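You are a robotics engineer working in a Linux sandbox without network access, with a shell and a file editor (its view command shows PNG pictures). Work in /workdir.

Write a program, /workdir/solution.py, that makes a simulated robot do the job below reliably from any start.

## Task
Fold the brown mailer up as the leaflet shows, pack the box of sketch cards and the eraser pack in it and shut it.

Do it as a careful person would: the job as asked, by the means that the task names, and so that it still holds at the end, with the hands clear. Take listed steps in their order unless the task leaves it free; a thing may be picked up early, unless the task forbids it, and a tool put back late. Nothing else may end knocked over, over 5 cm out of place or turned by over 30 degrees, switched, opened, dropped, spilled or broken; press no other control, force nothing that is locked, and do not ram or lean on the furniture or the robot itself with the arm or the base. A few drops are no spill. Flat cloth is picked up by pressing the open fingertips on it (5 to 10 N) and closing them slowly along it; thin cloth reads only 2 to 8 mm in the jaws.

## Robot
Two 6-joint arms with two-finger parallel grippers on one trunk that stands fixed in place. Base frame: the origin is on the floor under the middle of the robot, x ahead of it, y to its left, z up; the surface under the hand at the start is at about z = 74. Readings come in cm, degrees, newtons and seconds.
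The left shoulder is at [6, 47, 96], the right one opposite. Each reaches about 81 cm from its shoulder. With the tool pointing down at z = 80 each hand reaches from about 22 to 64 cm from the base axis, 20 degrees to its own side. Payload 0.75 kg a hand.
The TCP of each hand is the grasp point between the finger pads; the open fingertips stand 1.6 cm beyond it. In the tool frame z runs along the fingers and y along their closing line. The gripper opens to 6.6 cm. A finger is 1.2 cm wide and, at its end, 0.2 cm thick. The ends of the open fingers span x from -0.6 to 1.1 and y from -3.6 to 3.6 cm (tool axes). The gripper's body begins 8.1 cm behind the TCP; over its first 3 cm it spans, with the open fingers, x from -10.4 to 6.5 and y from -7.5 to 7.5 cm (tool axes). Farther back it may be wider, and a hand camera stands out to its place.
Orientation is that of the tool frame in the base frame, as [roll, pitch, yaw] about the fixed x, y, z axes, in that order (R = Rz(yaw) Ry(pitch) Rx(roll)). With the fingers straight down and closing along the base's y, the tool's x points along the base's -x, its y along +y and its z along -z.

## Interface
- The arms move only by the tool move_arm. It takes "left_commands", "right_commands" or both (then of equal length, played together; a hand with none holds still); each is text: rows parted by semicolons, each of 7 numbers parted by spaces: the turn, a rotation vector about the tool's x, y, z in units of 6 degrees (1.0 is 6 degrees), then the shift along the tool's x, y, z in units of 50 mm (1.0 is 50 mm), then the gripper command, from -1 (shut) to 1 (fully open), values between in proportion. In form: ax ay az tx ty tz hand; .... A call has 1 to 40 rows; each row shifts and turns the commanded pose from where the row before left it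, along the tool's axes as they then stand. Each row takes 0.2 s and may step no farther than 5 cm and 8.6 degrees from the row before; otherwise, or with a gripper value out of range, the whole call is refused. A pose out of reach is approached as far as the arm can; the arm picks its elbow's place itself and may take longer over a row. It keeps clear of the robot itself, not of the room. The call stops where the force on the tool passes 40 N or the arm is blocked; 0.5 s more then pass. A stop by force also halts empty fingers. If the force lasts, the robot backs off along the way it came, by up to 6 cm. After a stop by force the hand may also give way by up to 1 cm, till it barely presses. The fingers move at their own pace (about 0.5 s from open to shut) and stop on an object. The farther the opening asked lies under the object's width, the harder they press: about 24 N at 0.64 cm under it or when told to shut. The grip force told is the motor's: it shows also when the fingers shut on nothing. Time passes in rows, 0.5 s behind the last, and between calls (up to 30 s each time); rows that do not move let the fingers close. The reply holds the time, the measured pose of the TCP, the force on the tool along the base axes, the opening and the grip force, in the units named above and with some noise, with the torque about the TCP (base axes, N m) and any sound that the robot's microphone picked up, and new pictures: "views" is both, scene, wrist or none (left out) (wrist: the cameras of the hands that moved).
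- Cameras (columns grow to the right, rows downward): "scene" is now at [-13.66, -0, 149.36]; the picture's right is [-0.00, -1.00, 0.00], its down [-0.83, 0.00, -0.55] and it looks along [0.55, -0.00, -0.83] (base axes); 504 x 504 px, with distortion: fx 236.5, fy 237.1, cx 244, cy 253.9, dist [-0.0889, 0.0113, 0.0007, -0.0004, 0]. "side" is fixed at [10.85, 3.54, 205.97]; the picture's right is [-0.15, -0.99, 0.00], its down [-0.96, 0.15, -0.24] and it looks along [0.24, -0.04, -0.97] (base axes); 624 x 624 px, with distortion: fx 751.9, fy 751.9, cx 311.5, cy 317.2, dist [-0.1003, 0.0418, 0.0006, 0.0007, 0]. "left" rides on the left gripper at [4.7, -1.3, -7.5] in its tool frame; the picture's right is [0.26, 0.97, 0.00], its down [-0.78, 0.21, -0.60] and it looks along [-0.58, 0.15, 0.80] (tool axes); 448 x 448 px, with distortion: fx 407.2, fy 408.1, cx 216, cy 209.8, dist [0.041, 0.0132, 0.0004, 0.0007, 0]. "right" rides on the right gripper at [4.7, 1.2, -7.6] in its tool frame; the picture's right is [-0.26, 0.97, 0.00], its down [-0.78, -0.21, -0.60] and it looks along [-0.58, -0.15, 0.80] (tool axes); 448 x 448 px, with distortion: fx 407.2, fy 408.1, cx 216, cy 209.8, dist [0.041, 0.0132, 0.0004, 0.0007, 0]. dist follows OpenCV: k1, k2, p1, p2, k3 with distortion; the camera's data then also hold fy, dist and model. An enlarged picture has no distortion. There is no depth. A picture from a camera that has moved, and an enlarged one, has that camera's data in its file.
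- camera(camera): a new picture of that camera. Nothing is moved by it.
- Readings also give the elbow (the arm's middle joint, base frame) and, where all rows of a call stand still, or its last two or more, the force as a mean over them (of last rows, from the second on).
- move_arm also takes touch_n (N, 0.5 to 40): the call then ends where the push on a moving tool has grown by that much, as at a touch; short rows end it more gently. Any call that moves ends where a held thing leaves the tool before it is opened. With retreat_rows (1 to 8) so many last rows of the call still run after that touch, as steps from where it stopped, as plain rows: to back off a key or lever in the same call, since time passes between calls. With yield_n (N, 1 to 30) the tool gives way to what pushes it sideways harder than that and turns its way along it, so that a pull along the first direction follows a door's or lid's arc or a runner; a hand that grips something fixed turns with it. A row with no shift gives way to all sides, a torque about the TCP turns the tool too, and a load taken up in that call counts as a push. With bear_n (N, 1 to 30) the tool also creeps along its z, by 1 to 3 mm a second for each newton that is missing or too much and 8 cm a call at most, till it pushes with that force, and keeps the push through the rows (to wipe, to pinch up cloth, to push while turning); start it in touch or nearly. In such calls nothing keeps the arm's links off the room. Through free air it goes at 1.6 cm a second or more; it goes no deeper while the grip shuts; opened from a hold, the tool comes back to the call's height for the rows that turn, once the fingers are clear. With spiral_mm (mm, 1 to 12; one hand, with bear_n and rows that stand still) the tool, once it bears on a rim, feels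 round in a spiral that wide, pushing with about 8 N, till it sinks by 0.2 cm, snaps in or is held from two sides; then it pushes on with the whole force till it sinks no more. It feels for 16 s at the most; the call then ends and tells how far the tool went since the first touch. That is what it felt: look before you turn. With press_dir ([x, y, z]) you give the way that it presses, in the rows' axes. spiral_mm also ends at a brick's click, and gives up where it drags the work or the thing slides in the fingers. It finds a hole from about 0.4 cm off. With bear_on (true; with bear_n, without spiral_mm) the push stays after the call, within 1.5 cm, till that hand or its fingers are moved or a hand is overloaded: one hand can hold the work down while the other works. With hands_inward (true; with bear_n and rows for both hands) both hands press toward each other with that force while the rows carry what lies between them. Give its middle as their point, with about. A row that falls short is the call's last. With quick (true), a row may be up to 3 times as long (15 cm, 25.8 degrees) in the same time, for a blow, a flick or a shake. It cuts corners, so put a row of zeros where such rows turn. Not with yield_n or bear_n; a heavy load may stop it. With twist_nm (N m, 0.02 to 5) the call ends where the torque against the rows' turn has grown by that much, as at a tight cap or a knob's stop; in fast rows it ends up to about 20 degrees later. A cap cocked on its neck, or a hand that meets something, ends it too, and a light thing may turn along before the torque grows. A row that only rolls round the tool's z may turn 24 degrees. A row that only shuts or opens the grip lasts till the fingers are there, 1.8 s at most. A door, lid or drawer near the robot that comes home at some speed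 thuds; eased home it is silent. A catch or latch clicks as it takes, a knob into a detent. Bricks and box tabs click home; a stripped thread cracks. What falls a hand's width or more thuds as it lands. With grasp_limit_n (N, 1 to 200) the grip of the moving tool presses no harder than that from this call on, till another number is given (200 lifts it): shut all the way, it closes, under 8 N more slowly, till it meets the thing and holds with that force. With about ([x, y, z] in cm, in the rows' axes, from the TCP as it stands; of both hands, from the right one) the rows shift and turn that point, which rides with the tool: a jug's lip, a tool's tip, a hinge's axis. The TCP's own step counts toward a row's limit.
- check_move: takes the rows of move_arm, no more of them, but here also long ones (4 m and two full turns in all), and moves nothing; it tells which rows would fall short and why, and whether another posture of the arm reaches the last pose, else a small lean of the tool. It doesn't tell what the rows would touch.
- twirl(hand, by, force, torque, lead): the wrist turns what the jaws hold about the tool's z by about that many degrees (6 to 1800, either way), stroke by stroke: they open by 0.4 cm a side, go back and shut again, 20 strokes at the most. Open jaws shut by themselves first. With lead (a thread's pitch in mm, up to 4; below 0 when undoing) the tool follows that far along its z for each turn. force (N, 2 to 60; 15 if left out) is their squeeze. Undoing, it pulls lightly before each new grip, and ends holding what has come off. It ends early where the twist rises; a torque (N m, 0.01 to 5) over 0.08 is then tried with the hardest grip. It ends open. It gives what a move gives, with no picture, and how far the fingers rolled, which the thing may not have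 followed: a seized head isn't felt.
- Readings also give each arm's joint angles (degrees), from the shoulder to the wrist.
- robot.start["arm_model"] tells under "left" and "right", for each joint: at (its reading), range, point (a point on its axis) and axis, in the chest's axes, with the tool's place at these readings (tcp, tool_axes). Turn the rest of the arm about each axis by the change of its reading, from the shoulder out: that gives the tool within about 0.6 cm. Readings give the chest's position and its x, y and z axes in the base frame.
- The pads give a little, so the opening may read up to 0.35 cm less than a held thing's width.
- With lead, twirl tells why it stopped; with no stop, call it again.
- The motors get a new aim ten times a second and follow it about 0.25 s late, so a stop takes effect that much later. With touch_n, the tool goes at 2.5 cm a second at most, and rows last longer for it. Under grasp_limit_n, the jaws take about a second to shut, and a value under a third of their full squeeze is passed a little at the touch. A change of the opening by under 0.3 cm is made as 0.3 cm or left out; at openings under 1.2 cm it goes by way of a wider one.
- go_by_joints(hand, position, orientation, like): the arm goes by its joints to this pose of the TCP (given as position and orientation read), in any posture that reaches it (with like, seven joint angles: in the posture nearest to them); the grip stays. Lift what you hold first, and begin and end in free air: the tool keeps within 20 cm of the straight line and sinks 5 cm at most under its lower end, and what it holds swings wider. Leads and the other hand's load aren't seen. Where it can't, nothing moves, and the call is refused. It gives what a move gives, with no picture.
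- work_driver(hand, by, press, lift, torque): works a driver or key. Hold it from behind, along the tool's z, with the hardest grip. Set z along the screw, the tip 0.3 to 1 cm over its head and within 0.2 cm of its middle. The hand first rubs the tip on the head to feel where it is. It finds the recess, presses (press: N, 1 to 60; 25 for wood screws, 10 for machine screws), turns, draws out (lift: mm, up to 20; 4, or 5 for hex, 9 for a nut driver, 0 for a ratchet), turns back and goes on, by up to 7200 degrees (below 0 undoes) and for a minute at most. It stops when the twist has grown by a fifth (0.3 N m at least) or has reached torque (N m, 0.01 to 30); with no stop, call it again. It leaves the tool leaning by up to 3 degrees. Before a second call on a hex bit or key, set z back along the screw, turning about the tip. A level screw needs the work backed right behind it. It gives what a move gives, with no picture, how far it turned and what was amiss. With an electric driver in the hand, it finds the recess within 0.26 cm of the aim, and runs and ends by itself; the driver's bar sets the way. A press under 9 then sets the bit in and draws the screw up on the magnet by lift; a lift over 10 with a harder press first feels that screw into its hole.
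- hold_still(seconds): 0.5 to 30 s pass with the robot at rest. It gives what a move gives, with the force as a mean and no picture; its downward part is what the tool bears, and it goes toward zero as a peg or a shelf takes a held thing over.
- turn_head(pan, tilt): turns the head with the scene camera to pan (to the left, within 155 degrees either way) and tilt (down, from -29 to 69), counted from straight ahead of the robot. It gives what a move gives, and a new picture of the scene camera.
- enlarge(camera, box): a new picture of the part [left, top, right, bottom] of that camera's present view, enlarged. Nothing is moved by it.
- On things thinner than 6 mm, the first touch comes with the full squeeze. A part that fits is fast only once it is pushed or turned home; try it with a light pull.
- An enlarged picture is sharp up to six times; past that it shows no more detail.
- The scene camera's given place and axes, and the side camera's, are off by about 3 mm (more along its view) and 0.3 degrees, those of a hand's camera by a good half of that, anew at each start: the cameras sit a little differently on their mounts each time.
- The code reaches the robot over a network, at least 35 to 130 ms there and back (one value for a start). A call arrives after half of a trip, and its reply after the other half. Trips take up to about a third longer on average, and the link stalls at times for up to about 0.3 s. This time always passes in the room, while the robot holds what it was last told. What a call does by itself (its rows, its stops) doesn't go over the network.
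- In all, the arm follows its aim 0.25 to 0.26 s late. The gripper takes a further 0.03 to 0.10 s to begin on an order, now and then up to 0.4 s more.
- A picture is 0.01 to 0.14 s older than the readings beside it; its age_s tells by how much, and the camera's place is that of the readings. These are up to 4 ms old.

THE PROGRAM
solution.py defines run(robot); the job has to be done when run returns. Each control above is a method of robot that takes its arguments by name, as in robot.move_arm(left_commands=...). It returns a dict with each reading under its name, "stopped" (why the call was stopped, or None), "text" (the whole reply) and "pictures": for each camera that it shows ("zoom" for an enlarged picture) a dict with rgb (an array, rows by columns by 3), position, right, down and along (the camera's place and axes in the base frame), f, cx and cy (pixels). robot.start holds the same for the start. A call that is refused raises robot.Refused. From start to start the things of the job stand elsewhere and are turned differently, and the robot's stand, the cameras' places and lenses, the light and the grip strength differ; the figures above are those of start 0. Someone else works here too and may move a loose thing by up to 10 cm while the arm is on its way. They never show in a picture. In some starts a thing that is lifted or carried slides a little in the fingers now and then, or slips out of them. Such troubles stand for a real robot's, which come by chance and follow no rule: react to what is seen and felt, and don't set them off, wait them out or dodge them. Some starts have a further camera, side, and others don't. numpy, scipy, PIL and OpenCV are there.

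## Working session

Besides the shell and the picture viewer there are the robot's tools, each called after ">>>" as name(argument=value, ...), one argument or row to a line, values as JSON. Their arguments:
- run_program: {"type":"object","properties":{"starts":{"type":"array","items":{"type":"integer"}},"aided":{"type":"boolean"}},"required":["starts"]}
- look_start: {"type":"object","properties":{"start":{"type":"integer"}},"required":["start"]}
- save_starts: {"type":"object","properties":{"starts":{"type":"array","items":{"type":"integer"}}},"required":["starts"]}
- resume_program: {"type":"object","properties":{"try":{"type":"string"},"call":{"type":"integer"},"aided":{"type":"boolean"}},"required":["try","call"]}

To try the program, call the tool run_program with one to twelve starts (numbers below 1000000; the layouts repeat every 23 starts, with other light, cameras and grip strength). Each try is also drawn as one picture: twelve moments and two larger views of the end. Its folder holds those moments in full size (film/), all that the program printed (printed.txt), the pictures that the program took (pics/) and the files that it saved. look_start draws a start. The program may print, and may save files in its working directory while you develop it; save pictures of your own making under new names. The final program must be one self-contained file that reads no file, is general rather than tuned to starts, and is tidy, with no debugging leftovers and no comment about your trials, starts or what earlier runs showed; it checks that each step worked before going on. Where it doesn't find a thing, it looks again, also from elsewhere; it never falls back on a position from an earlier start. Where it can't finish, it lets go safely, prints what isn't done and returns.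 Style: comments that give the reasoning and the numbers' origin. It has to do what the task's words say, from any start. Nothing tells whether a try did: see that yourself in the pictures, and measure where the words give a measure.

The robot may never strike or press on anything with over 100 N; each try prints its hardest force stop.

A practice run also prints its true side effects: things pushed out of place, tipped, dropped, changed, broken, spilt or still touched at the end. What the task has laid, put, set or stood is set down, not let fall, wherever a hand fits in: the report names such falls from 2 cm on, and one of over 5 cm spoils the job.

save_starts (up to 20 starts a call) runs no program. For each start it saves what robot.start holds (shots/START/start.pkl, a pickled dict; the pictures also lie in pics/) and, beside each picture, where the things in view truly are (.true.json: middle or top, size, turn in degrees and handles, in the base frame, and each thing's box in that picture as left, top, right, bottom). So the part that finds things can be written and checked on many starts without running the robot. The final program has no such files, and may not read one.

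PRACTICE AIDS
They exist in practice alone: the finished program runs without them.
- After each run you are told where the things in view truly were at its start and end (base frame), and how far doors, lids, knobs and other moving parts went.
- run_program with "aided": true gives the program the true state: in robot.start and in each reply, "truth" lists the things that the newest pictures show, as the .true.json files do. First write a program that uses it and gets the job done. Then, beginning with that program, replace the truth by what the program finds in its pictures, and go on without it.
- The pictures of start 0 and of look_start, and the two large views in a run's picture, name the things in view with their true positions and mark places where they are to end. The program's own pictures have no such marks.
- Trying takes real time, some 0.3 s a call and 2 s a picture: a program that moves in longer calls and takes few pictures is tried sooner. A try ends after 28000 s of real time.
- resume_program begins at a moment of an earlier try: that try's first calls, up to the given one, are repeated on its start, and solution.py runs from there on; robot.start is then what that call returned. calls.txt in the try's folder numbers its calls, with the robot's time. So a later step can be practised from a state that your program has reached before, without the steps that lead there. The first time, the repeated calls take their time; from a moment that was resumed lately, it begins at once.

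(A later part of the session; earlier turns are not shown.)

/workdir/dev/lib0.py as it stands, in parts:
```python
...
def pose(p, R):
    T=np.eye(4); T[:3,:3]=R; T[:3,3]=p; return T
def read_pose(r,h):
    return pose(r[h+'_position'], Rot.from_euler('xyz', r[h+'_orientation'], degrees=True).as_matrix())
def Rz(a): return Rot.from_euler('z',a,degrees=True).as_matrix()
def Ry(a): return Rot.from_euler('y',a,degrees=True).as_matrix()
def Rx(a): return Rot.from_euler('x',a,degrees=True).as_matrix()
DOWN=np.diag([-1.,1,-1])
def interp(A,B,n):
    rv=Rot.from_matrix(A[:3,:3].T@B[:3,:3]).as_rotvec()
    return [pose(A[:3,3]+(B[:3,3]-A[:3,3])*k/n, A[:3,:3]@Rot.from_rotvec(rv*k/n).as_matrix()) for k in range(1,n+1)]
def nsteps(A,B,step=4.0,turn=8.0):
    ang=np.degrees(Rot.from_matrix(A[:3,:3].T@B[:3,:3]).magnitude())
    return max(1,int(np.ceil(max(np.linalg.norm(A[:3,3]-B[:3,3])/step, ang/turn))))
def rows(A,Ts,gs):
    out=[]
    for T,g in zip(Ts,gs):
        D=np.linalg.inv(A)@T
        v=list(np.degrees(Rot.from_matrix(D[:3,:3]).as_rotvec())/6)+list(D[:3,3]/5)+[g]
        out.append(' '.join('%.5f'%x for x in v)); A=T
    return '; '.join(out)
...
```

View /workdir/pics/m.png

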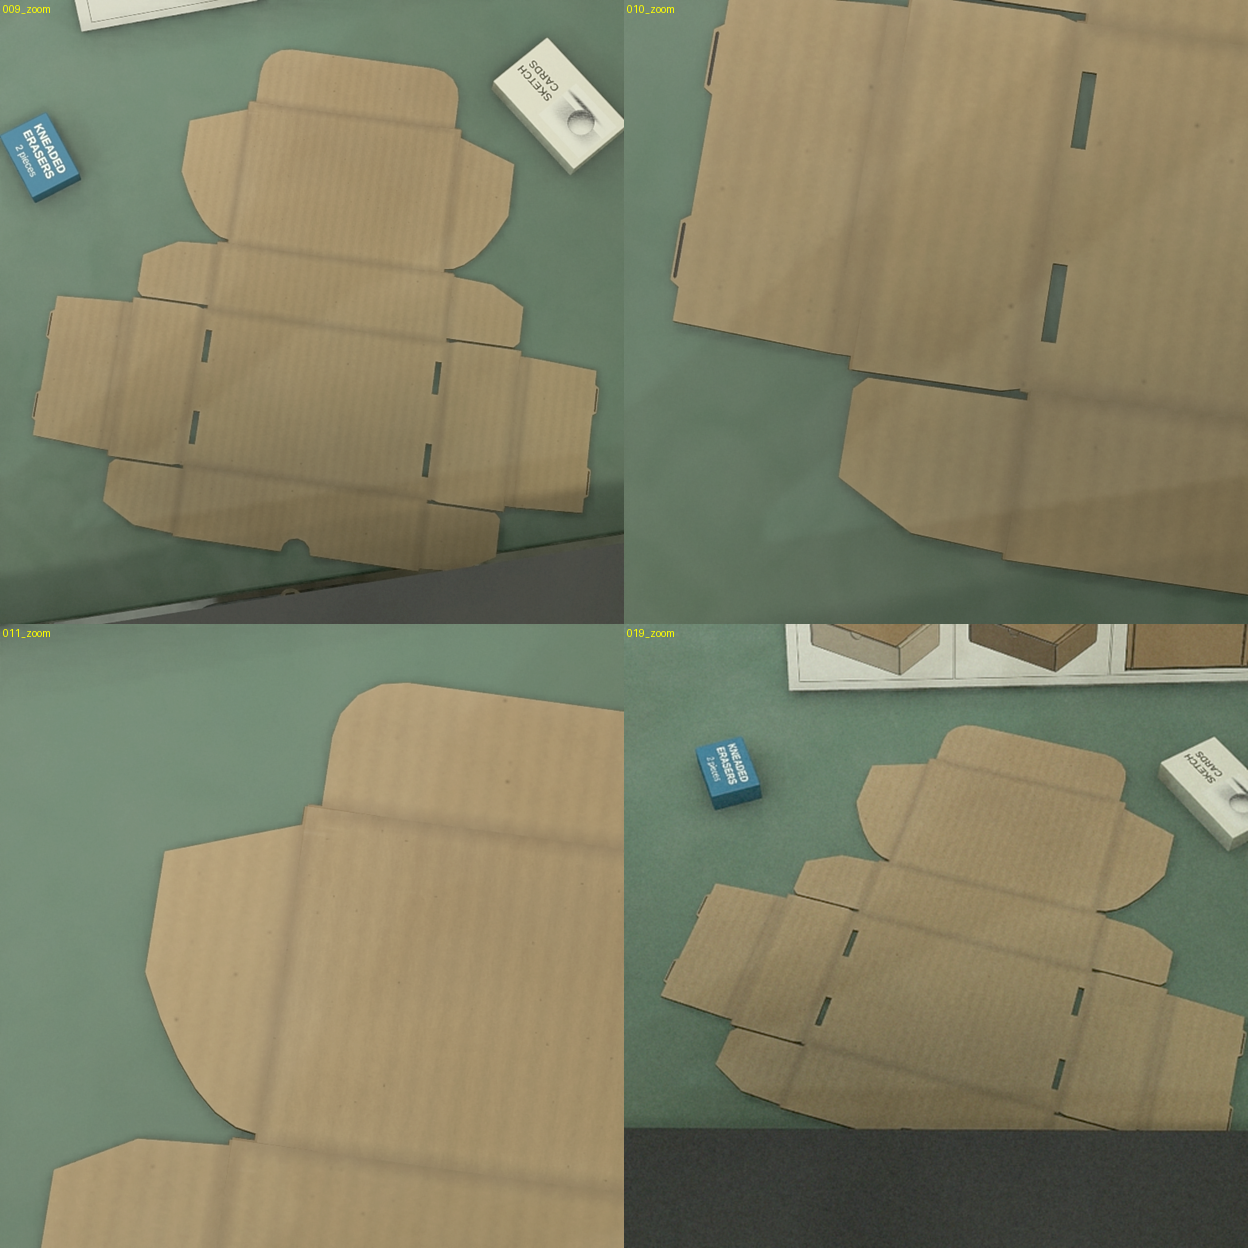

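View /workdir/pics/m2.png

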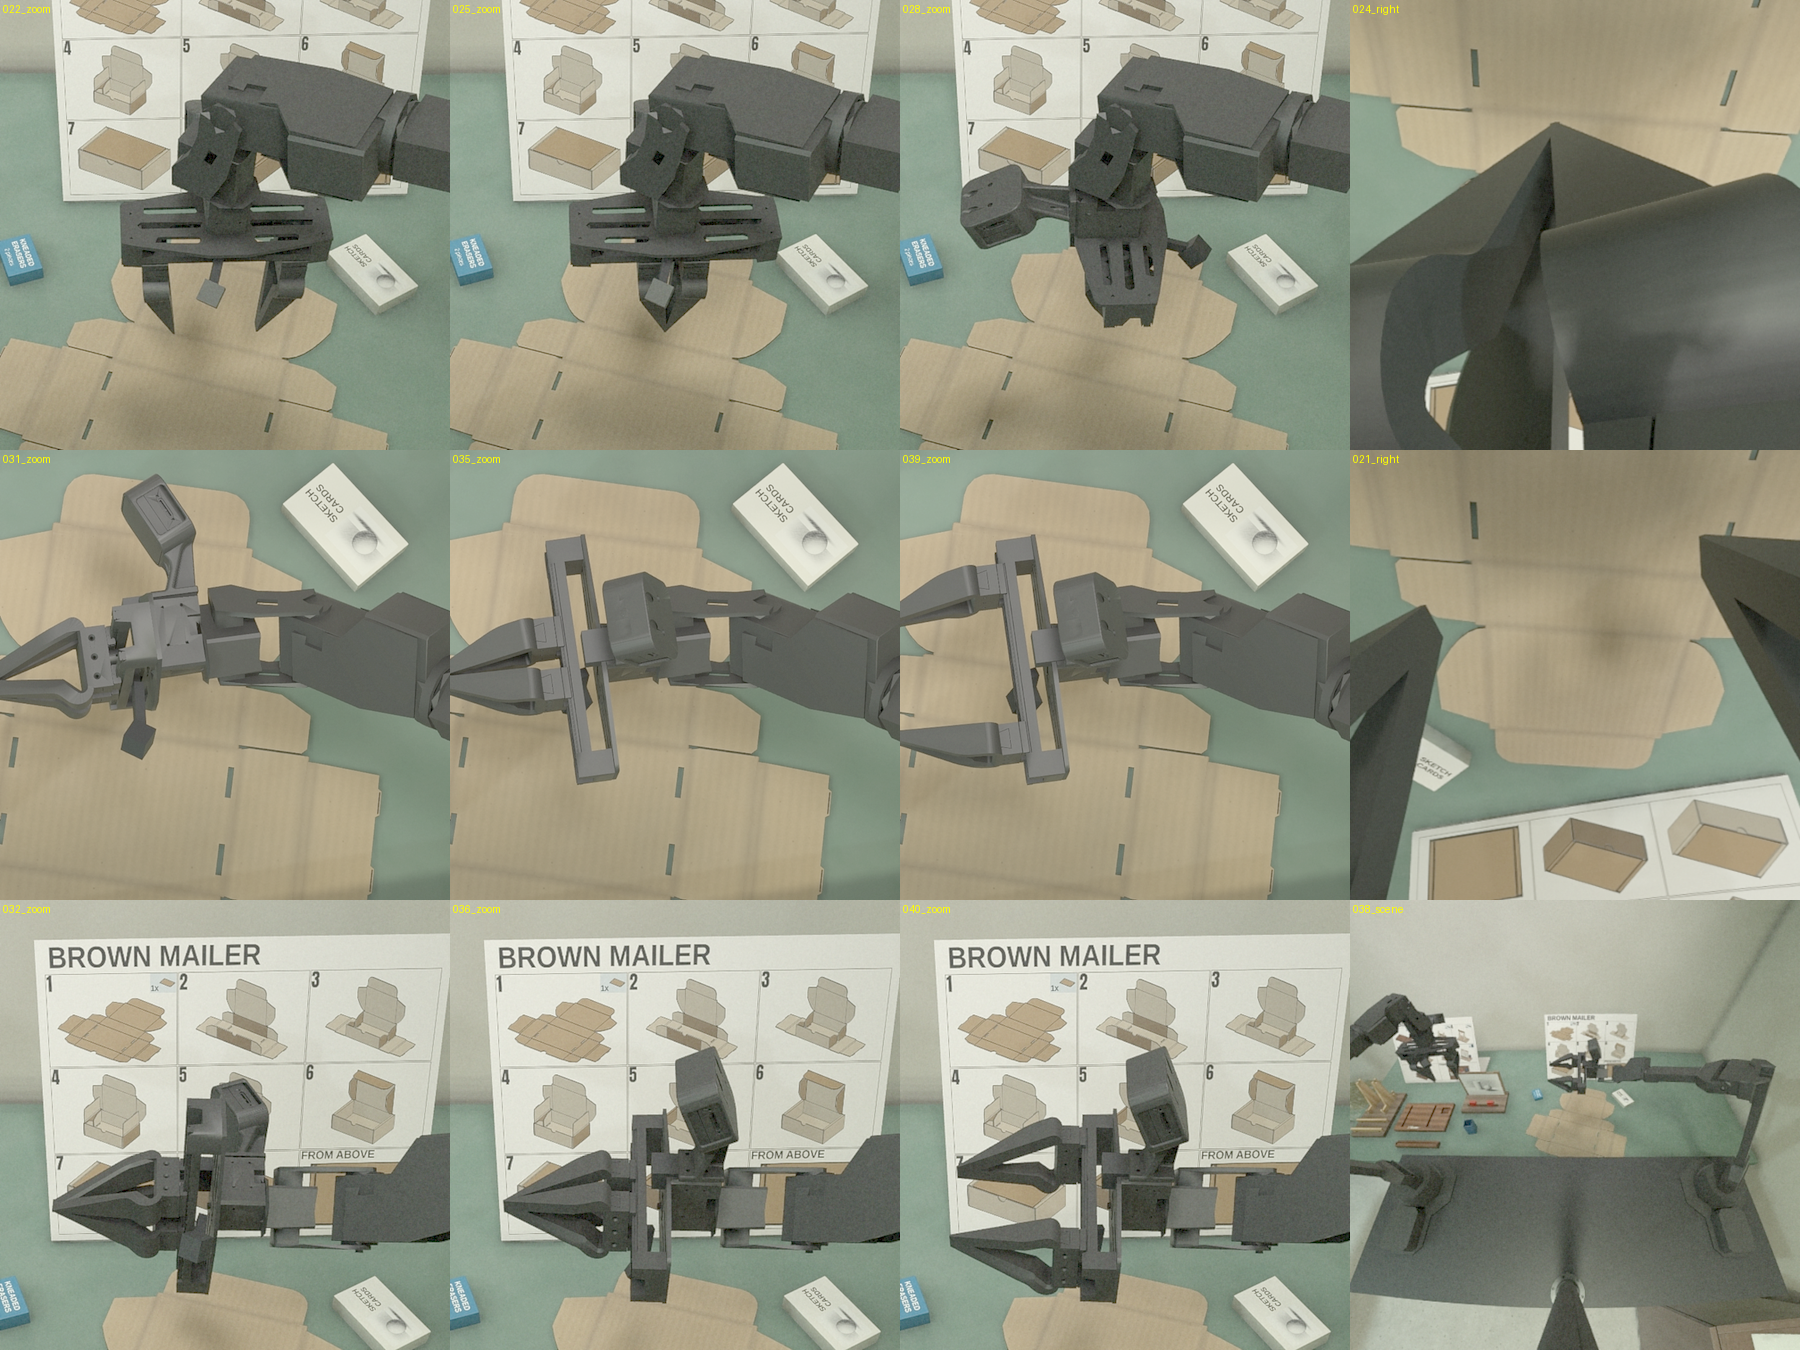

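```bash
cd /workdir; cat > dev/rect.py <<'EOF'
import json,numpy as np,cv2,sys
exec(open('/workdir/dev/lib0.py').read())
def load(f):
    d=json.load(open(f[:-4]+'.json')); d['rgb']=cv2.imread(f)[:,:,::-1].copy(); return d
def proj(c,P):
    Q=(P-np.array(c['position']))@np.array([c['right'],c['down'],c['along']]).T
    return np.stack([Q[...,0]/Q[...,2]*c['f']+c['cx'],Q[...,1]/Q[...,2]*c['f']+c['cy']],-1)
def rect(c,o,ex,ey,xr,yr,s):
    xs=np.arange(xr[0],xr[1],1/s); ys=np.arange(yr[1],yr[0],-1/s)
    X,Y=np.meshgrid(xs,ys); P=np.array(o)+X[...,None]*ex+Y[...,None]*ey
    uv=proj(c,P).astype(np.float32)
    return cv2.remap(c['rgb'],uv[...,0],uv[...,1],cv2.INTER_CUBIC)
def grid(im,xr,yr,s):
    im=im.copy(); ov=im.copy()
    for x in range(int(np.ceil(xr[0])),int(xr[1])+1):
        cv2.line(ov,(int(round((x-xr[0])*s)),0),(int(round((x-xr[0])*s)),im.shape[0]),(255,255,0) if x%5==0 else (255,255,255),1)
        cv2.putText(im,str(x),(int((x-xr[0])*s)+2,12),0,0.4,(255,0,0),1)
    for y in range(int(np.ceil(yr[0])),int(yr[1])+1):
        cv2.line(ov,(0,int(round((yr[1]-y)*s))),(im.shape[1],int(round((yr[1]-y)*s))),(255,255,0) if y%5==0 else (255,255,255),1)
        cv2.putText(im,str(y),(2,int((yr[1]-y)*s)-2),0,0.4,(255,0,0),1)
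    return cv2.addWeighted(im,.7,ov,.3,0)
EOF
python3 - <<'EOF'
exec(open('/workdir/dev/rect.py').read())
c=load('/workdir/runs/003_start0/pics/009_zoom.png')
R=Rz(-17); eu,ev=R[:,0],R[:,1]
s=40; xr=(-22,22); yr=(-13,29)
im=rect(c,[31.8,-3.1,74.25],-ev,eu,xr,yr,s)
f=im.astype(float); m=(f[...,0]-f[...,1]>-2)&(f[...,0]-f[...,2]>22)
m=m.astype(np.uint8)
n,lab,st,ce=cv2.connectedComponentsWithStats(1-m)
S=[]
for i in range(n):
    if 800<st[i,4]<3000 and st[i,3]>60:
        p=(ce[i][0]/s+xr[0], yr[1]-ce[i][1]/s); print(p,st[i,2:4]/s); S.append(p)
S=np.array(S); print(S.mean(0))
o=np.array([31.8,-3.1,74.25])-ev*S.mean(0)[0]+eu*S.mean(0)[1]
L=S[S[:,0]<0].mean(0);Rr=S[S[:,0]>0].mean(0); a=np.degrees(np.arctan2(*(Rr-L)[::-1])); print(a,o)
R=Rz(-17+a); eu,ev=R[:,0],R[:,1]
s=44; xr=(-22,2); yr=(-12,28)
acc=rect(c,o,-ev,eu,xr,yr,s)
for k in (10,14,11,15):
    c2=load(f'/workdir/runs/003_start0/pics/0{k}_zoom.png'); b=rect(c2,o,-ev,eu,xr,yr,s)
    mm=cv2.erode((b.sum(2)>0).astype(np.uint8),np.ones((9,9)))>0; acc[mm]=b[mm]
acc=(255*(acc/255.)**.7).astype(np.uint8)
cv2.imwrite('/workdir/pics/m.png',grid(acc,xr,yr,s)[:,:,::-1])
f=acc.astype(float); m=((f[...,0]-f[...,1]>-2)).astype(np.uint8)
cs,_=cv2.findContours(m,cv2.RETR_EXTERNAL,cv2.CHAIN_APPROX_NONE); cc=max(cs,key=len)
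ap=cv2.approxPolyDP(cc,2.5,True)[:,0]
print([(round(float(yr[1]-p[1]/s),2),round(float(-(p[0]/s+xr[0])),2)) for p in ap])
EOF
```

```text
(np.float64(8.797030651340997), np.float64(3.05360791826309)) [0.42 2.4 ]
(np.float64(-8.535598006644516), np.float64(2.9700166112956836)) [0.42 2.4 ]
(np.float64(8.83466042154567), np.float64(-3.125204918032786)) [0.47 2.42]
(np.float64(-8.505309466019417), np.float64(-3.2147906553398045)) [0.45 2.45]
[ 0.15 -0.08]
0.2861692418296468 [31.68 -3.22 74.25]
[(27.36, -1.95), (27.32, 5.52), (27.11, 6.43), (26.59, 7.14), (25.91, 7.57), (25.14, 7.73), (22.75, 7.73), (22.7, 8.09), (22.57, 8.27), (22.0, 8.3), (20.43, 12.55), (16.3, 12.57), (13.7, 11.18), (12.64, 10.36), (11.95, 9.61), (11.55, 8.86), (11.45, 8.34), (11.32, 8.27), (11.27, 8.89), (10.98, 9.11), (10.77, 11.98), (9.36, 14.45), (6.66, 14.45), (6.2, 14.07), (6.16, 13.89), (6.18, 9.11), (5.98, 9.09), (5.91, 9.34), (6.07, 9.93), (6.05, 14.52), (6.0, 14.68), (5.61, 14.75), (5.61, 16.16), (5.34, 20.34), (5.2, 20.41), (4.3, 20.36), (4.05, 20.66), (2.75, 20.68), (2.16, 20.66), (1.86, 20.36), (-1.91, 20.36), (-2.16, 20.66), (-2.91, 20.68), (-4.05, 20.66), (-4.3, 20.36), (-5.3, 20.36), (-5.36, 20.25), (-5.64, 14.75), (-6.07, 14.66), (-6.09, 9.89), (-5.93, 9.36), (-6.02, 9.11), (-6.16, 9.05), (-6.23, 9.18), (-6.2, 14.02), (-6.57, 14.41), (-9.43, 14.41), (-10.8, 11.95), (-11.02, 9.11), (-11.2, 8.98), (-11.2, 1.11), (-10.68, 0.93), (-10.27, 0.55), (-10.11, -0.07), (-10.25, -0.55), (-10.55, -0.86), (-11.18, -1.11), (-11.2, -1.98)]
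```

View /workdir/pics/m.png

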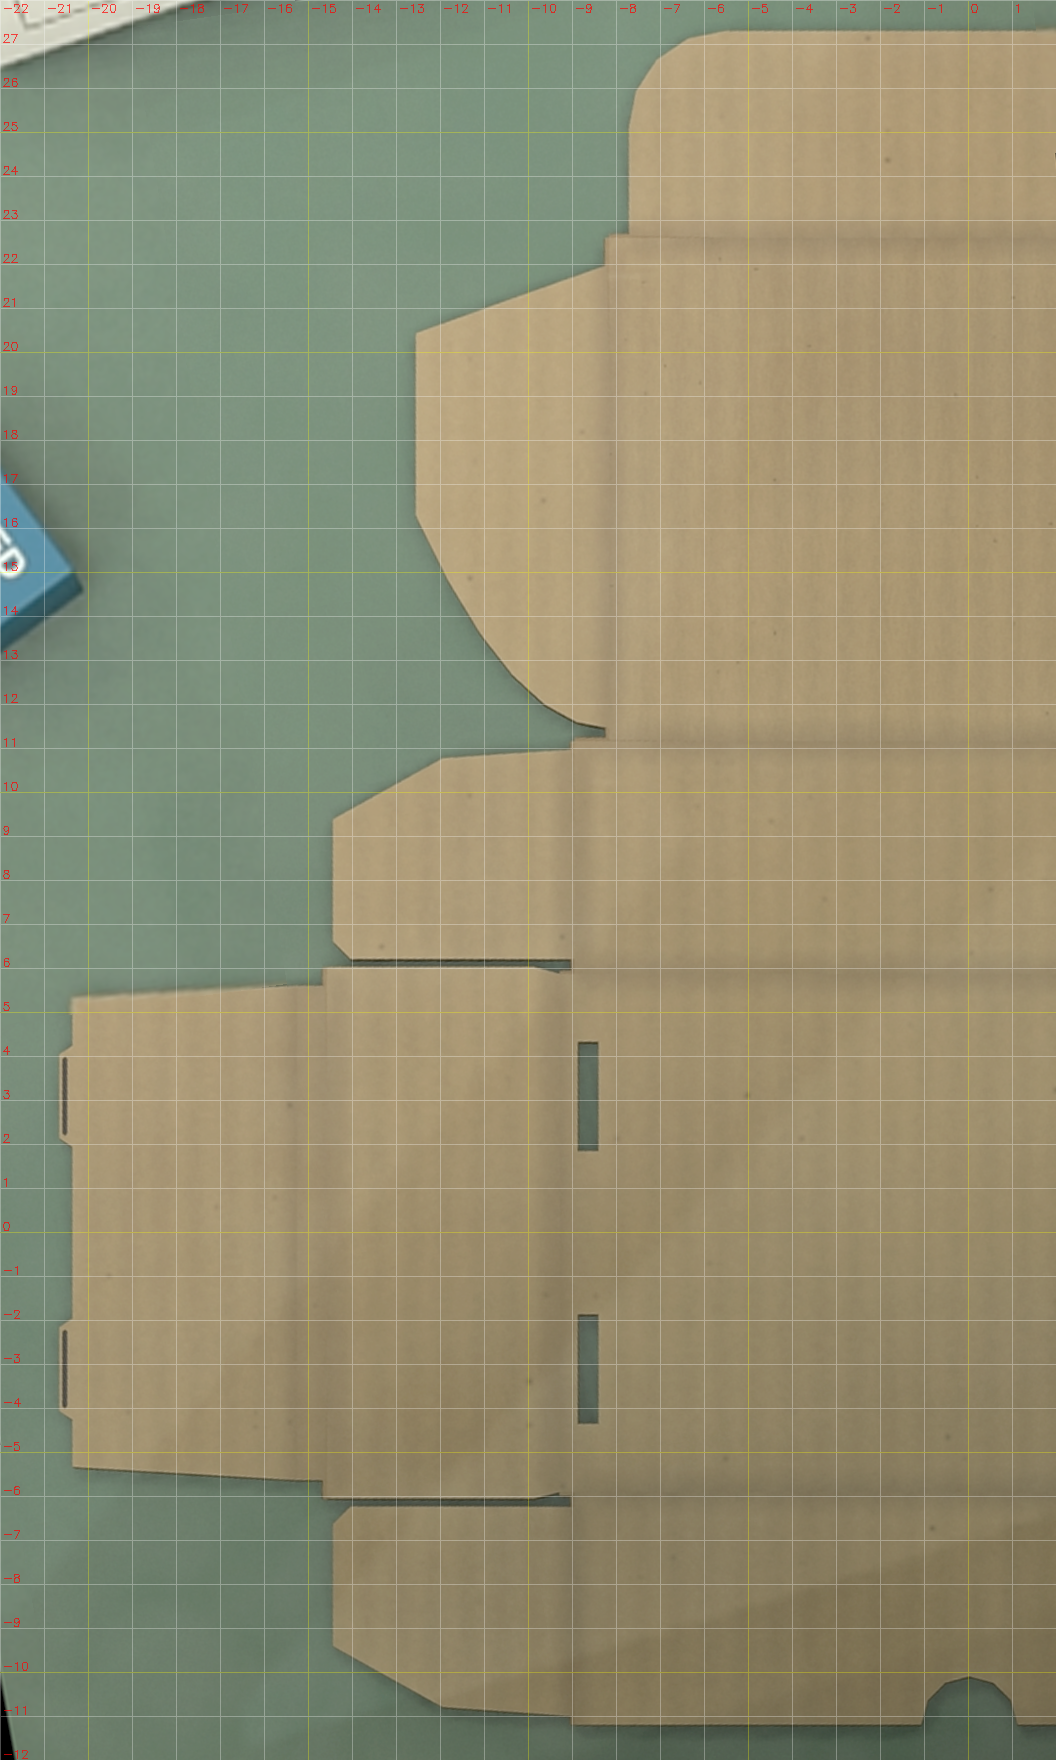

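```bash
cd /workdir; cat dev/lib0.py - > solution.py <<'EOF'
def run(robot):
    r=robot.start
    cmd={h:read_pose(r,h) for h in ('left','right')}
    def go(goal,g=1,**k):
        n=max(nsteps(cmd[h],goal[h]) for h in goal)
        a={h+'_commands':rows(cmd[h],interp(cmd[h],goal[h],n)+[goal[h]]*2,[g]*(n+2)) for h in goal}
        r=robot.move_arm(**a,**k)
        cmd.update(goal)
        return r
    def box(c,P,half):
        Q=np.array([c['right'],c['down'],c['along']])@(np.array(P)-c['position'])
        x,y=Q[0]/Q[2]*c['f']+c['cx'],Q[1]/Q[2]*c['f']+c['cy']; d=half/Q[2]*c['f']
        return [int(x-d),int(y-d),int(x+d),int(y+d)]
    go({'left':pose([30,35,110],DOWN),'right':pose([30,-35,110],DOWN)})
    c=robot.start['pictures']['side']
    log=[]
    P=np.array([35,0,100.])
    a=(P-c['position']); a/=np.linalg.norm(a); z=np.array([0,1.,0]); z-=a*(a@z); z/=np.linalg.norm(z)
    R=np.array([np.cross(a,z),a,z]).T
    if R[0,0]>0: R=R@Rz(180)
    for R,g in ((R,-1),(R@Rz(90),-1),(R@Rz(90),1)):
        r=go({'right':pose(P,R)},g)
        z1=robot.enlarge(camera='side', box=box(c,P-4*z,7.5))
        z2=robot.enlarge(camera='side', box=box(c,P-10*z,14))
        log.append((read_pose(r,'right'),z1['pictures']['zoom'],z2['pictures']['zoom']))
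    pickle.dump(log,open('log.pkl','wb'))
    log=[]
    for h,s in (('right',-1),('left',1)):
        for P,R in (([28,0,92],DOWN),([26,s*5,98],DOWN),([30,0,90],Rx(-s*30)@DOWN),([30,0,90],Rx(-s*30)@Rz(s*-90)@DOWN),([30,s*5,90],Rz(s*-60)@DOWN)):
            r=go({h:pose(P,R)},1,views='wrist')
            log.append((h,read_pose(r,h),r[h+'_joint angles'],r['pictures'][h]))
        go({h:pose([30,s*35,110],DOWN)})
    pickle.dump(log,open('log2.pkl','wb'))
EOF
```

```text
(no output)
```

>>> run_program(
  starts=[0],
)

```text
start 0: the program ran to its end; ended at 41 s after 22 calls; force stops 0; side effects: none; picture: runs/004_start0/film.png
truly, at the start (base frame, cm): brown mailer middle [31.8, -3.1, 74.1], turned -107.0 degrees; box of sketch cards middle [51.7, -25.3, 74.9], turned 31.0 degrees; brown mailer inside top [32.2, -3.2, 74.3], turned -107.0 degrees; eraser pack middle [53.6, 14.7, 74.9], turned -160.0 degrees; brown mailer left outer wall middle [35.3, 8.4, 74.1], turned to -0.0 degrees (shut 90.0, open 0.0); brown mailer left wall top middle [36.1, 11.2, 74.1], turned to 0.0 degrees (shut 90.0, open 0.0); brown mailer left inner wall middle [37.0, 14.0, 74.1], turned to 0.0 degrees (shut 90.0, open 0.0); brown mailer left front ear middle [27.1, 10.4, 74.1], turned to -0.0 degrees (shut 90.0, open 0.0); brown mailer left back ear middle [43.2, 5.5, 74.1], turned to 0.0 degrees (shut 90.0, open 0.0); brown mailer front wall middle [23.6, -0.7, 74.1], turned to 0.0 degrees (shut 90.0, open 0.0); brown mailer back wall middle [40.0, -5.6, 74.1], turned to -0.0 degrees (shut 90.0, open 0.0); brown mailer left lid wing middle [51.1, 1.6, 74.1], turned to 0.0 degrees (shut 90.0, open 0.0); brown mailer right outer wall middle [28.3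, -14.6, 74.1], turned to -0.0 degrees (shut 90.0, open 0.0); brown mailer right wall top middle [27.5, -17.5, 74.1], turned to 0.0 degrees (shut 90.0, open 0.0); brown mailer right front ear middle [20.4, -11.8, 74.1], turned to -0.0 degrees (shut 90.0, open 0.0); brown mailer lid middle [48.0, -8.0, 74.1], turned to -0.0 degrees (shut 90.0, open 0.0)
truly, at the end (base frame, cm): brown mailer middle [31.8, -3.1, 74.1], turned -107.0 degrees; box of sketch cards middle [51.7, -25.3, 74.9], turned 31.0 degrees; brown mailer inside top [32.2, -3.2, 74.3], turned -107.0 degrees; eraser pack middle [53.6, 14.7, 74.9], turned -160.0 degrees; stump cup middle [34.0, 41.0, 77.0], turned -80.0 degrees; board clip middle [45.8, 34.5, 77.9], turned -90.0 degrees; board clip middle [45.8, 42.5, 77.9], turned -90.0 degrees; drawing board middle [53.0, 38.5, 82.2], turned -90.0 degrees; brown mailer right inner wall middle [26.6, -20.3, 74.1], turned to 0.0 degrees (shut 90.0, open 0.0); board holder middle [49.0, 38.5, 76.0], turned -90.0 degrees; brown mailer right wall top middle [27.5, -17.5, 74.1], turned to 0.0 degrees (shut 90.0, open 0.0); brown mailer right back ear middle [36.5, -16.7, 74.1], turned to 0.0 degrees (shut 90.0, open 0.0); brown mailer right outer wall middle [28.3, -14.6, 74.1], turned to -0.0 degrees (shut 90.0, open 0.0); brown mailer left inner wall middle [37.0, 14.0, 74.1], turned to 0.0 degrees (shut 90.0, open 0.0); brown mailer right lid wing middle [45.3, -17.8, 74.1], turned to 0.0 degrees (shut 90.0, open 0.0); brown mailer left wall top middle [36.1, 11.2, 74.1], turned to 0.0 degrees (shut 90.0, open 0.0)
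truly, parts that move: brown mailer left outer wall turns from 90 (shut) to 0 (open) degrees: -0 at the start, -0 to -0 on the way, -0 at the end; brown mailer left wall top turns from 90 (shut) to 0 (open) degrees: 0 at the start, 0 to 0 on the way, 0 at the end; brown mailer left inner wall turns from 90 (shut) to 0 (open) degrees: 0 at the start, 0 to 0 on the way, 0 at the end; brown mailer left front ear turns from 90 (shut) to 0 (open) degrees: -0 at the start, -0 to -0 on the way, -0 at the end; brown mailer left back ear turns from 90 (shut) to 0 (open) degrees: 0 at the start, 0 to 0 on the way, 0 at the end; brown mailer front wall turns from 90 (shut) to 0 (open) degrees: 0 at the start, 0 to 0 on the way, 0 at the end; brown mailer back wall turns from 90 (shut) to 0 (open) degrees: -0 at the start, -0 to -0 on the way, -0 at the end; brown mailer left lid wing turns from 90 (shut) to 0 (open) degrees: 0 at the start, 0 to 0 on the way, 0 at the end
```

```bash
cd /workdir; python3 - <<'EOF'
exec(open('/workdir/dev/rect.py').read())
import glob
d=sorted(glob.glob('runs/*'))[-1]; print(d)
log=pickle.load(open(d+'/log.pkl','rb'))
out=[]
for k,(T,z1,z2) in enumerate(log):
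    ax=T[:3,0] if k==0 else T[:3,1]
    s=30; xr=(-24,3); yr=(-12,8) if k==0 else (-8,8)
    a=rect(z2,T[:3,3],T[:3,2],ax,xr,yr,s); b=rect(z1,T[:3,3],T[:3,2],ax,xr,yr,s)
    mm=cv2.erode((b.sum(2)>0).astype(np.uint8),np.ones((9,9)))>0; a[mm]=b[mm]
    a=(255*(a/255.)**.6).astype(np.uint8)
    out.append(grid(a,xr,yr,s))
cv2.imwrite('pics/m.png',np.vstack(out)[:,:,::-1])
# plate edge
for s in (0,3):
  st=pickle.load(open(f'shots/{s}/start.pkl','rb'))
  for z in (78,80,82,83.3,85):
    o=[]
    for n in ('scene','side'):
        c=st['pictures'][n]; im=c['rgb'].astype(float)
        X=np.arange(5,30,.05); res=[]
        for y in (-25,20):
            P=np.stack([X,X*0+y,X*0+z],1)
            K=np.array([[c['f'],0,c['cx']],[0,c['fy'],c['cy']],[0,0,1]]); Q=(P-c['position'])@np.array([c['right'],c['down'],c['along']]).T
            uv=cv2.projectPoints(Q,np.zeros(3),np.zeros(3),K,np.array(c['dist'],float))[0][:,0].astype(np.float32)
            v=cv2.remap(im.astype(np.float32),uv[None,:,0],uv[None,:,1],cv2.INTER_LINEAR)[0]; g=(v[:,1]-v[:,0])/v.sum(1)
            res.append(round(X[np.argmax(g>0.06)],2))
        o.append(res)
    print(s,z,o)
EOF
```

```text
runs/004_start0
0 78 [[np.float64(8.0), np.float64(5.55)], [np.float64(18.7), np.float64(18.65)]]
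0 80 [[np.float64(18.75), np.float64(19.0)], [np.float64(18.55), np.float64(18.55)]]
0 82 [[np.float64(6.1), np.float64(18.15)], [np.float64(18.4), np.float64(18.45)]]
0 83.3 [[np.float64(5.7), np.float64(17.5)], [np.float64(18.35), np.float64(18.35)]]
0 85 [[np.float64(16.6), np.float64(9.6)], [np.float64(18.25), np.float64(18.25)]]
3 78 [[np.float64(19.8), np.float64(19.9)], [np.float64(18.35), np.float64(18.5)]]
3 80 [[np.float64(18.9), np.float64(18.85)], [np.float64(18.2), np.float64(18.4)]]
3 82 [[np.float64(18.05), np.float64(18.2)], [np.float64(18.05), np.float64(18.25)]]
3 83.3 [[np.float64(17.4), np.float64(17.35)], [np.float64(17.95), np.float64(18.15)]]
3 85 [[np.float64(16.55), np.float64(16.65)], [np.float64(17.85), np.float64(18.0)]]
```

View /workdir/pics/m.png

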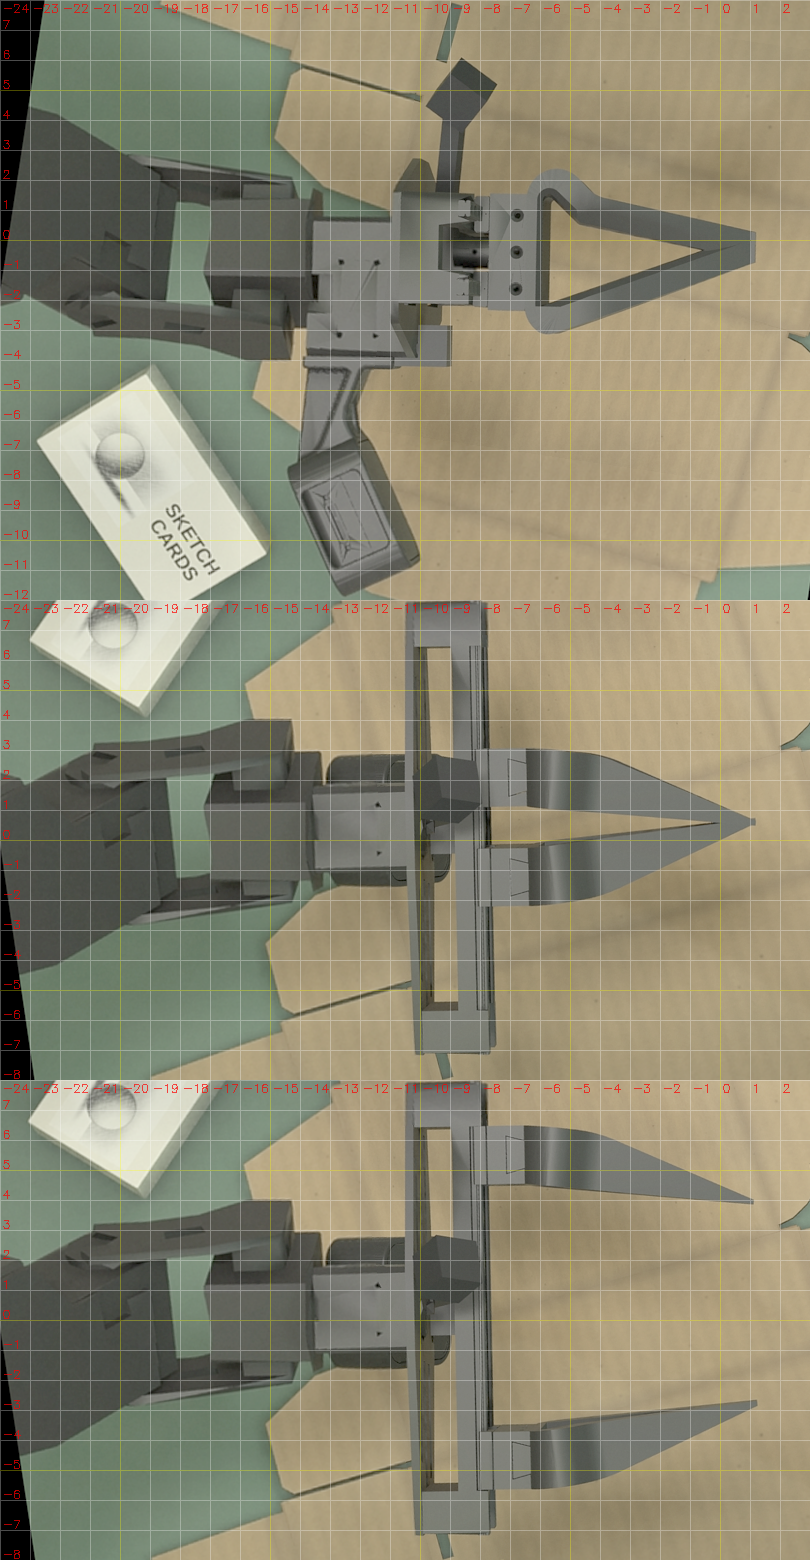

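```bash
cd /workdir; cat dev/lib0.py - > dev/lib1.py <<'EOF'
H=('left','right'); SG={'left':1,'right':-1}
TIPZ=1.6
def unit(v): v=np.array(v,float); return v/np.linalg.norm(v)
def rot(ax,a): return Rot.from_rotvec(unit(ax)*np.radians(a)).as_matrix()
def tip_pose(p,R,off=(0,0,0)):
    return pose(np.array(p,float)-R@(np.array([0.25,0,TIPZ])+np.array(off,float)),R)
def tip_of(T,off=(0,0,0)): return T[:3,3]+T[:3,:3]@(np.array([0.25,0,TIPZ])+np.array(off,float))
class Bot:
    def __init__(s,robot,state=None):
        s.robot=robot; s.r=robot.start
        s.cmd={h:read_pose(s.r,h) for h in H}; s.g={h:s.r[h+'_opening']/3.3-1 for h in H}
        s.truth={}; s.note(s.r); s.n=0
        s.cams=dict(s.r.get('pictures',{}))
    def note(s,r):
        for t in r.get('truth') or []: s.truth[t['name'].replace('brown mailer ','')]=t
    def meas(s,h): return read_pose(s.r,h)
    def move(s,paths,grip=None,step=4.,turn=8.,rest=0,log=True,**k):
        paths={h:(p if isinstance(p,list) else [p]) for h,p in paths.items()}
        if grip: s.g.update(grip)
        m=max(len(p) for p in paths.values())
        seq={h:[] for h in paths}; cur={h:s.cmd[h] for h in paths}
        for i in range(m):
            tg={h:p[min(i,len(p)-1)] for h,p in paths.items()}
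            n=max(nsteps(cur[h],tg[h],step,turn) for h in paths)
            for h in paths: seq[h]+=interp(cur[h],tg[h],n); cur[h]=tg[h]
        for h in paths: seq[h]+=[cur[h]]*rest
        N=len(seq[h])
        for a in range(0,N,40):
            args={h+'_commands':rows(s.cmd[h],seq[h][a:a+40],[s.g[h]]*40) for h in paths}
            s.r=r=s.robot.move_arm(**args,**k); s.n+=1; s.note(r)
            for h in paths: s.cmd[h]=seq[h][a:a+40][-1]
            if r['stopped']:
                print('STOP',r['stopped']); break
        if log:
            for h in paths: print('#%d %.0fs'%(s.n,r['t']),h[0],'tip',tip_of(s.meas(h)),'err',tip_of(s.meas(h))-tip_of(s.cmd[h]),'F',np.array(r[h+'_force']),'o',r[h+'_opening'],r.get('sound',''))
        return r
    def zoom(s,cam,P,half):
        c=s.cams[cam]
        Q=np.array([c['right'],c['down'],c['along']])@(np.array(P)-c['position'])
        x,y=Q[0]/Q[2]*c['f']+c['cx'],Q[1]/Q[2]*c['f']+c['cy']; d=half/Q[2]*c['f']
        r=s.robot.enlarge(camera=cam,box=[int(x-d),int(y-d),int(x+d),int(y+d)]); s.n+=1; s.note(r)
        return r['pictures']['zoom']
    def mailer(s):
        t=s.truth['brown mailer']; return pose([t['centre'][0],t['centre'][1],74.0],Rz(t['yaw']+90))
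    def angles(s,*names):
        t=s.truth['brown mailer']
        print('   M',t['centre'],t['yaw'],t['tilt'],{k:v['now'] for k,v in s.truth.items() if 'now' in v and abs(v['now'])>0.5})
EOF
cat dev/lib1.py - > solution.py <<'EOF'
def run(robot):
    b=Bot(robot); M=b.mailer()
    W=lambda p,R,off=(0,0,0): M@tip_pose(p,R,off)
    RL=Rx(-30)@Rz(-90)@DOWN; RR=Rx(30)@Rz(90)@DOWN
    b.move({'left':W([0,7,8],RL),'right':W([0,-7,8],RR)},grip={'left':-1,'right':-1},rest=1)
    for z in (1.5,1.,.5,0,-.3,-.6):
        b.move({'left':W([0,7,z],RL),'right':W([0,-7,z],RR)},step=1.5,rest=1)
    b.zoom('scene',M[:3,3],22); b.angles()
    M=pose([38,0,74],np.eye(3))
    b.move({'left':W([0,7,-.6],RL),'right':W([0,-7,-.6],RR)},step=.5,turn=2,rest=1)
    b.zoom('scene',M[:3,3],22); b.angles()
    b.move({'right':W([0,-7,6],RR)})
    M=b.mailer()
    R=Rx(15)@Ry(-12)@Rz(90)@DOWN
    off=(0,3.3,0) if (R@[0,1,0])[0]<0 else (0,-3.3,0)
    b.move({'right':W([-12.2,-5,4],R,off)},grip={'right':1},rest=1)
    for z in (1,.5,0,-.3):
        b.move({'right':W([-12.2,-5,z],R,off)},step=1,rest=1)
    for u in (-11.6,-11.2,-10.8,-10.4):
        b.move({'right':W([u,-5,-.2],R,off)},step=.3,rest=1,views='wrist'); b.angles()
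    for a in (10,20,30,45,60,75,90):
        rr=4.5
        b.move({'right':W([-5.9-rr*np.cos(np.radians(a)),-5,-.2+rr*np.sin(np.radians(a))*(1 if a<50 else .85)],R,off)},step=.4,rest=1)
        b.zoom('scene',M[:3,3],22); b.angles()
    b.move({'right':W([-11,-5,4],R,off)},step=1,rest=1)
    b.zoom('scene',M[:3,3],22); b.angles()
    robot.hold_still(seconds=10)
    b.zoom('scene',M[:3,3],22); b.angles()
EOF
```

```text
(no output)
```

>>> run_program(
  starts=[2],
  aided=true,
)

```text
start 2: the program ran to its end; ended at 47 s after 38 calls; force stops 0; side effects: mailer is still touched; picture: runs/005_start2/film.png
truly, at the start (base frame, cm): brown mailer middle [36.1, 1.2, 74.1], turned -97.0 degrees; box of sketch cards middle [46.7, -21.0, 74.9], turned 114.0 degrees; brown mailer inside top [36.5, 1.1, 74.3], turned -97.0 degrees; eraser pack middle [49.8, 29.0, 74.9], turned 160.0 degrees; brown mailer right wall top middle [34.3, -13.7, 74.1], turned to 0.0 degrees (shut 90.0, open 0.0); brown mailer right outer wall middle [34.7, -10.7, 74.1], turned to -0.0 degrees (shut 90.0, open 0.0); brown mailer right inner wall middle [34.0, -16.6, 74.1], turned to 0.0 degrees (shut 90.0, open 0.0); brown mailer right front ear middle [26.3, -9.3, 74.1], turned to -0.0 degrees (shut 90.0, open 0.0); brown mailer right back ear middle [43.1, -11.3, 74.1], turned to 0.0 degrees (shut 90.0, open 0.0); brown mailer left front ear middle [29.1, 13.7, 74.1], turned to -0.0 degrees (shut 90.0, open 0.0); brown mailer left outer wall middle [37.5, 13.1, 74.1], turned to -0.0 degrees (shut 90.0, open 0.0); brown mailer left wall top middle [37.9, 16.1, 74.1], turned to 0.0 degrees (shut 90.0, open 0.0); brown mailer front wall middle [27.6, 2.2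, 74.1], turned to 0.0 degrees (shut 90.0, open 0.0); brown mailer left inner wall middle [38.2, 19.0, 74.1], turned to 0.0 degrees (shut 90.0, open 0.0); brown mailer back wall middle [44.6, 0.2, 74.1], turned to -0.0 degrees (shut 90.0, open 0.0); brown mailer right lid wing middle [51.9, -10.9, 74.1], turned to 0.0 degrees (shut 90.0, open 0.0)
truly, at the end (base frame, cm): brown mailer middle [38.0, 0.0, 74.1], turned -93.0 degrees; box of sketch cards middle [46.9, -21.0, 74.9], turned 113.0 degrees; brown mailer inside top [38.4, 0.0, 74.3], turned -93.0 degrees; eraser pack middle [49.8, 29.0, 74.9], turned 160.0 degrees; brown mailer left outer wall middle [38.7, 12.0, 74.2], turned to 0.2 degrees (shut 90.0, open 0.0); brown mailer front wall middle [29.5, 0.5, 74.2], turned to 1.1 degrees (shut 90.0, open 0.0); brown mailer right front ear middle [29.0, -11.1, 74.2], turned to 0.0 degrees (shut 90.0, open 0.0); brown mailer left wall top middle [38.8, 15.0, 74.2], turned to 0.0 degrees (shut 90.0, open 0.0); brown mailer left back ear middle [47.1, 11.1, 74.2], turned to 0.1 degrees (shut 90.0, open 0.0); brown mailer left front ear middle [30.3, 12.1, 74.2], turned to 0.1 degrees (shut 90.0, open 0.0); brown mailer left inner wall middle [39.0, 17.9, 74.2], turned to 0.0 degrees (shut 90.0, open 0.0); brown mailer back wall middle [46.6, -0.4, 74.1], turned to -0.0 degrees (shut 90.0, open 0.0); brown mailer right outer wall middle [37.4, -12.0, 74.2], turned to 0.0 degrees (shut 90.0, open 0.0); brown mailer right wall top middle [37.2, -14.9, 74.2], turned to 0.0 degrees (shut 90.0, open 0.0); brown mailer right inner wall middle [37.1, -17.9, 74.2], turned to -0.0 degrees (shut 90.0, open 0.0); brown mailer left lid wing middle [55.7, 9.2, 74.2], turned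 to 0.0 degrees (shut 90.0, open 0.0)
truly, parts that move: brown mailer right wall top turns from 90 (shut) to 0 (open) degrees: 0 at the start, 0 to 0 on the way, 0 at the end; brown mailer right outer wall turns from 90 (shut) to 0 (open) degrees: -0 at the start, -0 to 0.1 on the way, 0 at the end; brown mailer right inner wall turns from 90 (shut) to 0 (open) degrees: 0 at the start, 0 to 0 on the way, -0 at the end; brown mailer right front ear turns from 90 (shut) to 0 (open) degrees: -0 at the start, -0 to -0 on the way, 0 at the end; brown mailer right back ear turns from 90 (shut) to 0 (open) degrees: 0 at the start, 0 to 0 on the way, 0 at the end; brown mailer left front ear turns from 90 (shut) to 0 (open) degrees: -0 at the start, -0 to 0.1 on the way, 0.1 at the end; brown mailer left outer wall turns from 90 (shut) to 0 (open) degrees: -0 at the start, -0 to 0.2 on the way, 0.2 at the end; brown mailer left wall top turns from 90 (shut) to 0 (open) degrees: 0 at the start, 0 to 0 on the way, 0 at the end
 -4.9  8.3] o 0.0 
#7 10s l tip [36.91  7.89 74.74] err [-0.04 -0.26  1.34] F [-10.   13.4  20.5] o 0.0 
#7 10s r tip [35.33 -5.42 74.52] err [0.08 0.33 1.12] F [-5.8 -8.9 13.8] o 0.0 
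   M [36.1, 1.1, 74.1] -97.0 0 {}
#9 12s l tip [38.54  6.85 74.78] err [ 0.54 -0.15  1.38] F [-5.9  9.6 14.9] o 0.0 
#9 12s r tip [37.07 -5.92 74.47] err [-0.93  1.08  1.07] F [-8.  -2.8 11.4] o 0.0 
   M [37.4, 0.5, 74.1] -96.0 0 {}
#11 14s r tip [37.74 -7.02 79.09] err [-0.26 -0.02 -0.91] F [ 0.9  0.6 -3.4] o 0.0 
#12 15s r tip [27.97 -3.99 78.28] err [-0.07 -0.18 -0.38] F [ 0.9  0.3 -1.4] o 6.6 
#13 16s r tip [28.19 -3.71 76.19] err [0.15 0.11 0.52] F [-0.7 -1.4  1.5] o 6.6 
#14 17s r tip [28.2  -3.67 75.69] err [0.16 0.14 0.52] F [-1.  -0.2  1.6] o 6.6 
#15 18s r tip [28.21 -3.68 75.15] err [0.17 0.13 0.48] F [ 0.5 -0.3  1.5] o 6.6 
#16 19s r tip [28.2  -3.68 75.05] err [0.16 0.13 0.68] F [-1.4 -3.6  6.9] o 6.6 
#17 21s r tip [28.21 -3.68 75.05] err [-0.42  0.19  0.58] F [-5.  -5.8  6.1] o 6.6 
   M [37.5, 0.3, 74.1] -96.0 0 {}
#18 22s r tip [28.22 -3.67 75.03] err [-0.81  0.24  0.57] F [-6.4 -7.3  7.3] o 6.6 
   M [37.5, 0.3, 74.1] -96.0 0 {}
#19 23s r tip [28.25 -3.68 75.01] err [-1.18  0.28  0.55] F [-9.  -7.3 10.4] o 6.6 
   M [37.5, 0.2, 74.1] -96.0 0 {}
#20 24s r tip [28.27 -3.66 75.  ] err [-1.55  0.34  0.54] F [-11.3 -10.6  11.6] o 6.6 
   M [37.5, 0.2, 74.1] -96.0 0 {}
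#21 26s r tip [28.9  -4.05 75.  ] err [-1.   -0.05 -0.24] F [-4.4 -3.9  0.4] o 6.6 
   M [37.8, 0.1, 74.1] -94.0 0 {}
#23 27s r tip [29.1  -4.22 75.09] err [-1.   -0.19 -0.91] F [-2.9  0.8 -3.5] o 6.6 
   M [37.9, 0.1, 74.1] -94.0 0 {'front wall': 1.1}
#25 28s r tip [30.1  -4.6  75.76] err [-0.32 -0.54 -0.95] F [ 0.   0.1 -3.4] o 6.6 
   M [38.0, 0.0, 74.1] -93.0 0 {'front wall': 1.1}
#27 30s r tip [30.76 -4.56 76.73] err [-0.37 -0.43 -0.92] F [-0.4 -0.4 -2.3] o 6.6 
   M [38.0, 0.0, 74.1] -93.0 0 {'front wall': 1.1}
#29 31s r tip [31.74 -4.62 77.15] err [-0.33 -0.39 -0.63] F [-1.4 -0.1 -1.5] o 6.6 
   M [38.0, 0.0, 74.1] -93.0 0 {'front wall': 1.1}
#31 33s r tip [32.8  -4.77 77.62] err [-0.35 -0.42 -0.54] F [-1.5 -2.1 -1.8] o 6.6 
   M [38.0, 0.0, 74.1] -93.0 0 {'front wall': 1.1}
#33 34s r tip [33.99 -4.61 78.33] err [-0.31 -0.14  0.04] F [-1.9 -2.8  0.7] o 6.6 
   M [38.0, 0.0, 74.1] -93.0 0 {'front wall': 1.1}
#35 36s r tip [29.47 -4.15 78.08] err [ 0.24 -0.21 -0.58] F [ 3.3  5.  -2.7] o 6.6 
   M [38.0, 0.0, 74.1] -93.0 0 {'front wall': 1.1}
   M [38.0, 0.0, 74.1] -93.0 0 {'front wall': 1.1}
```

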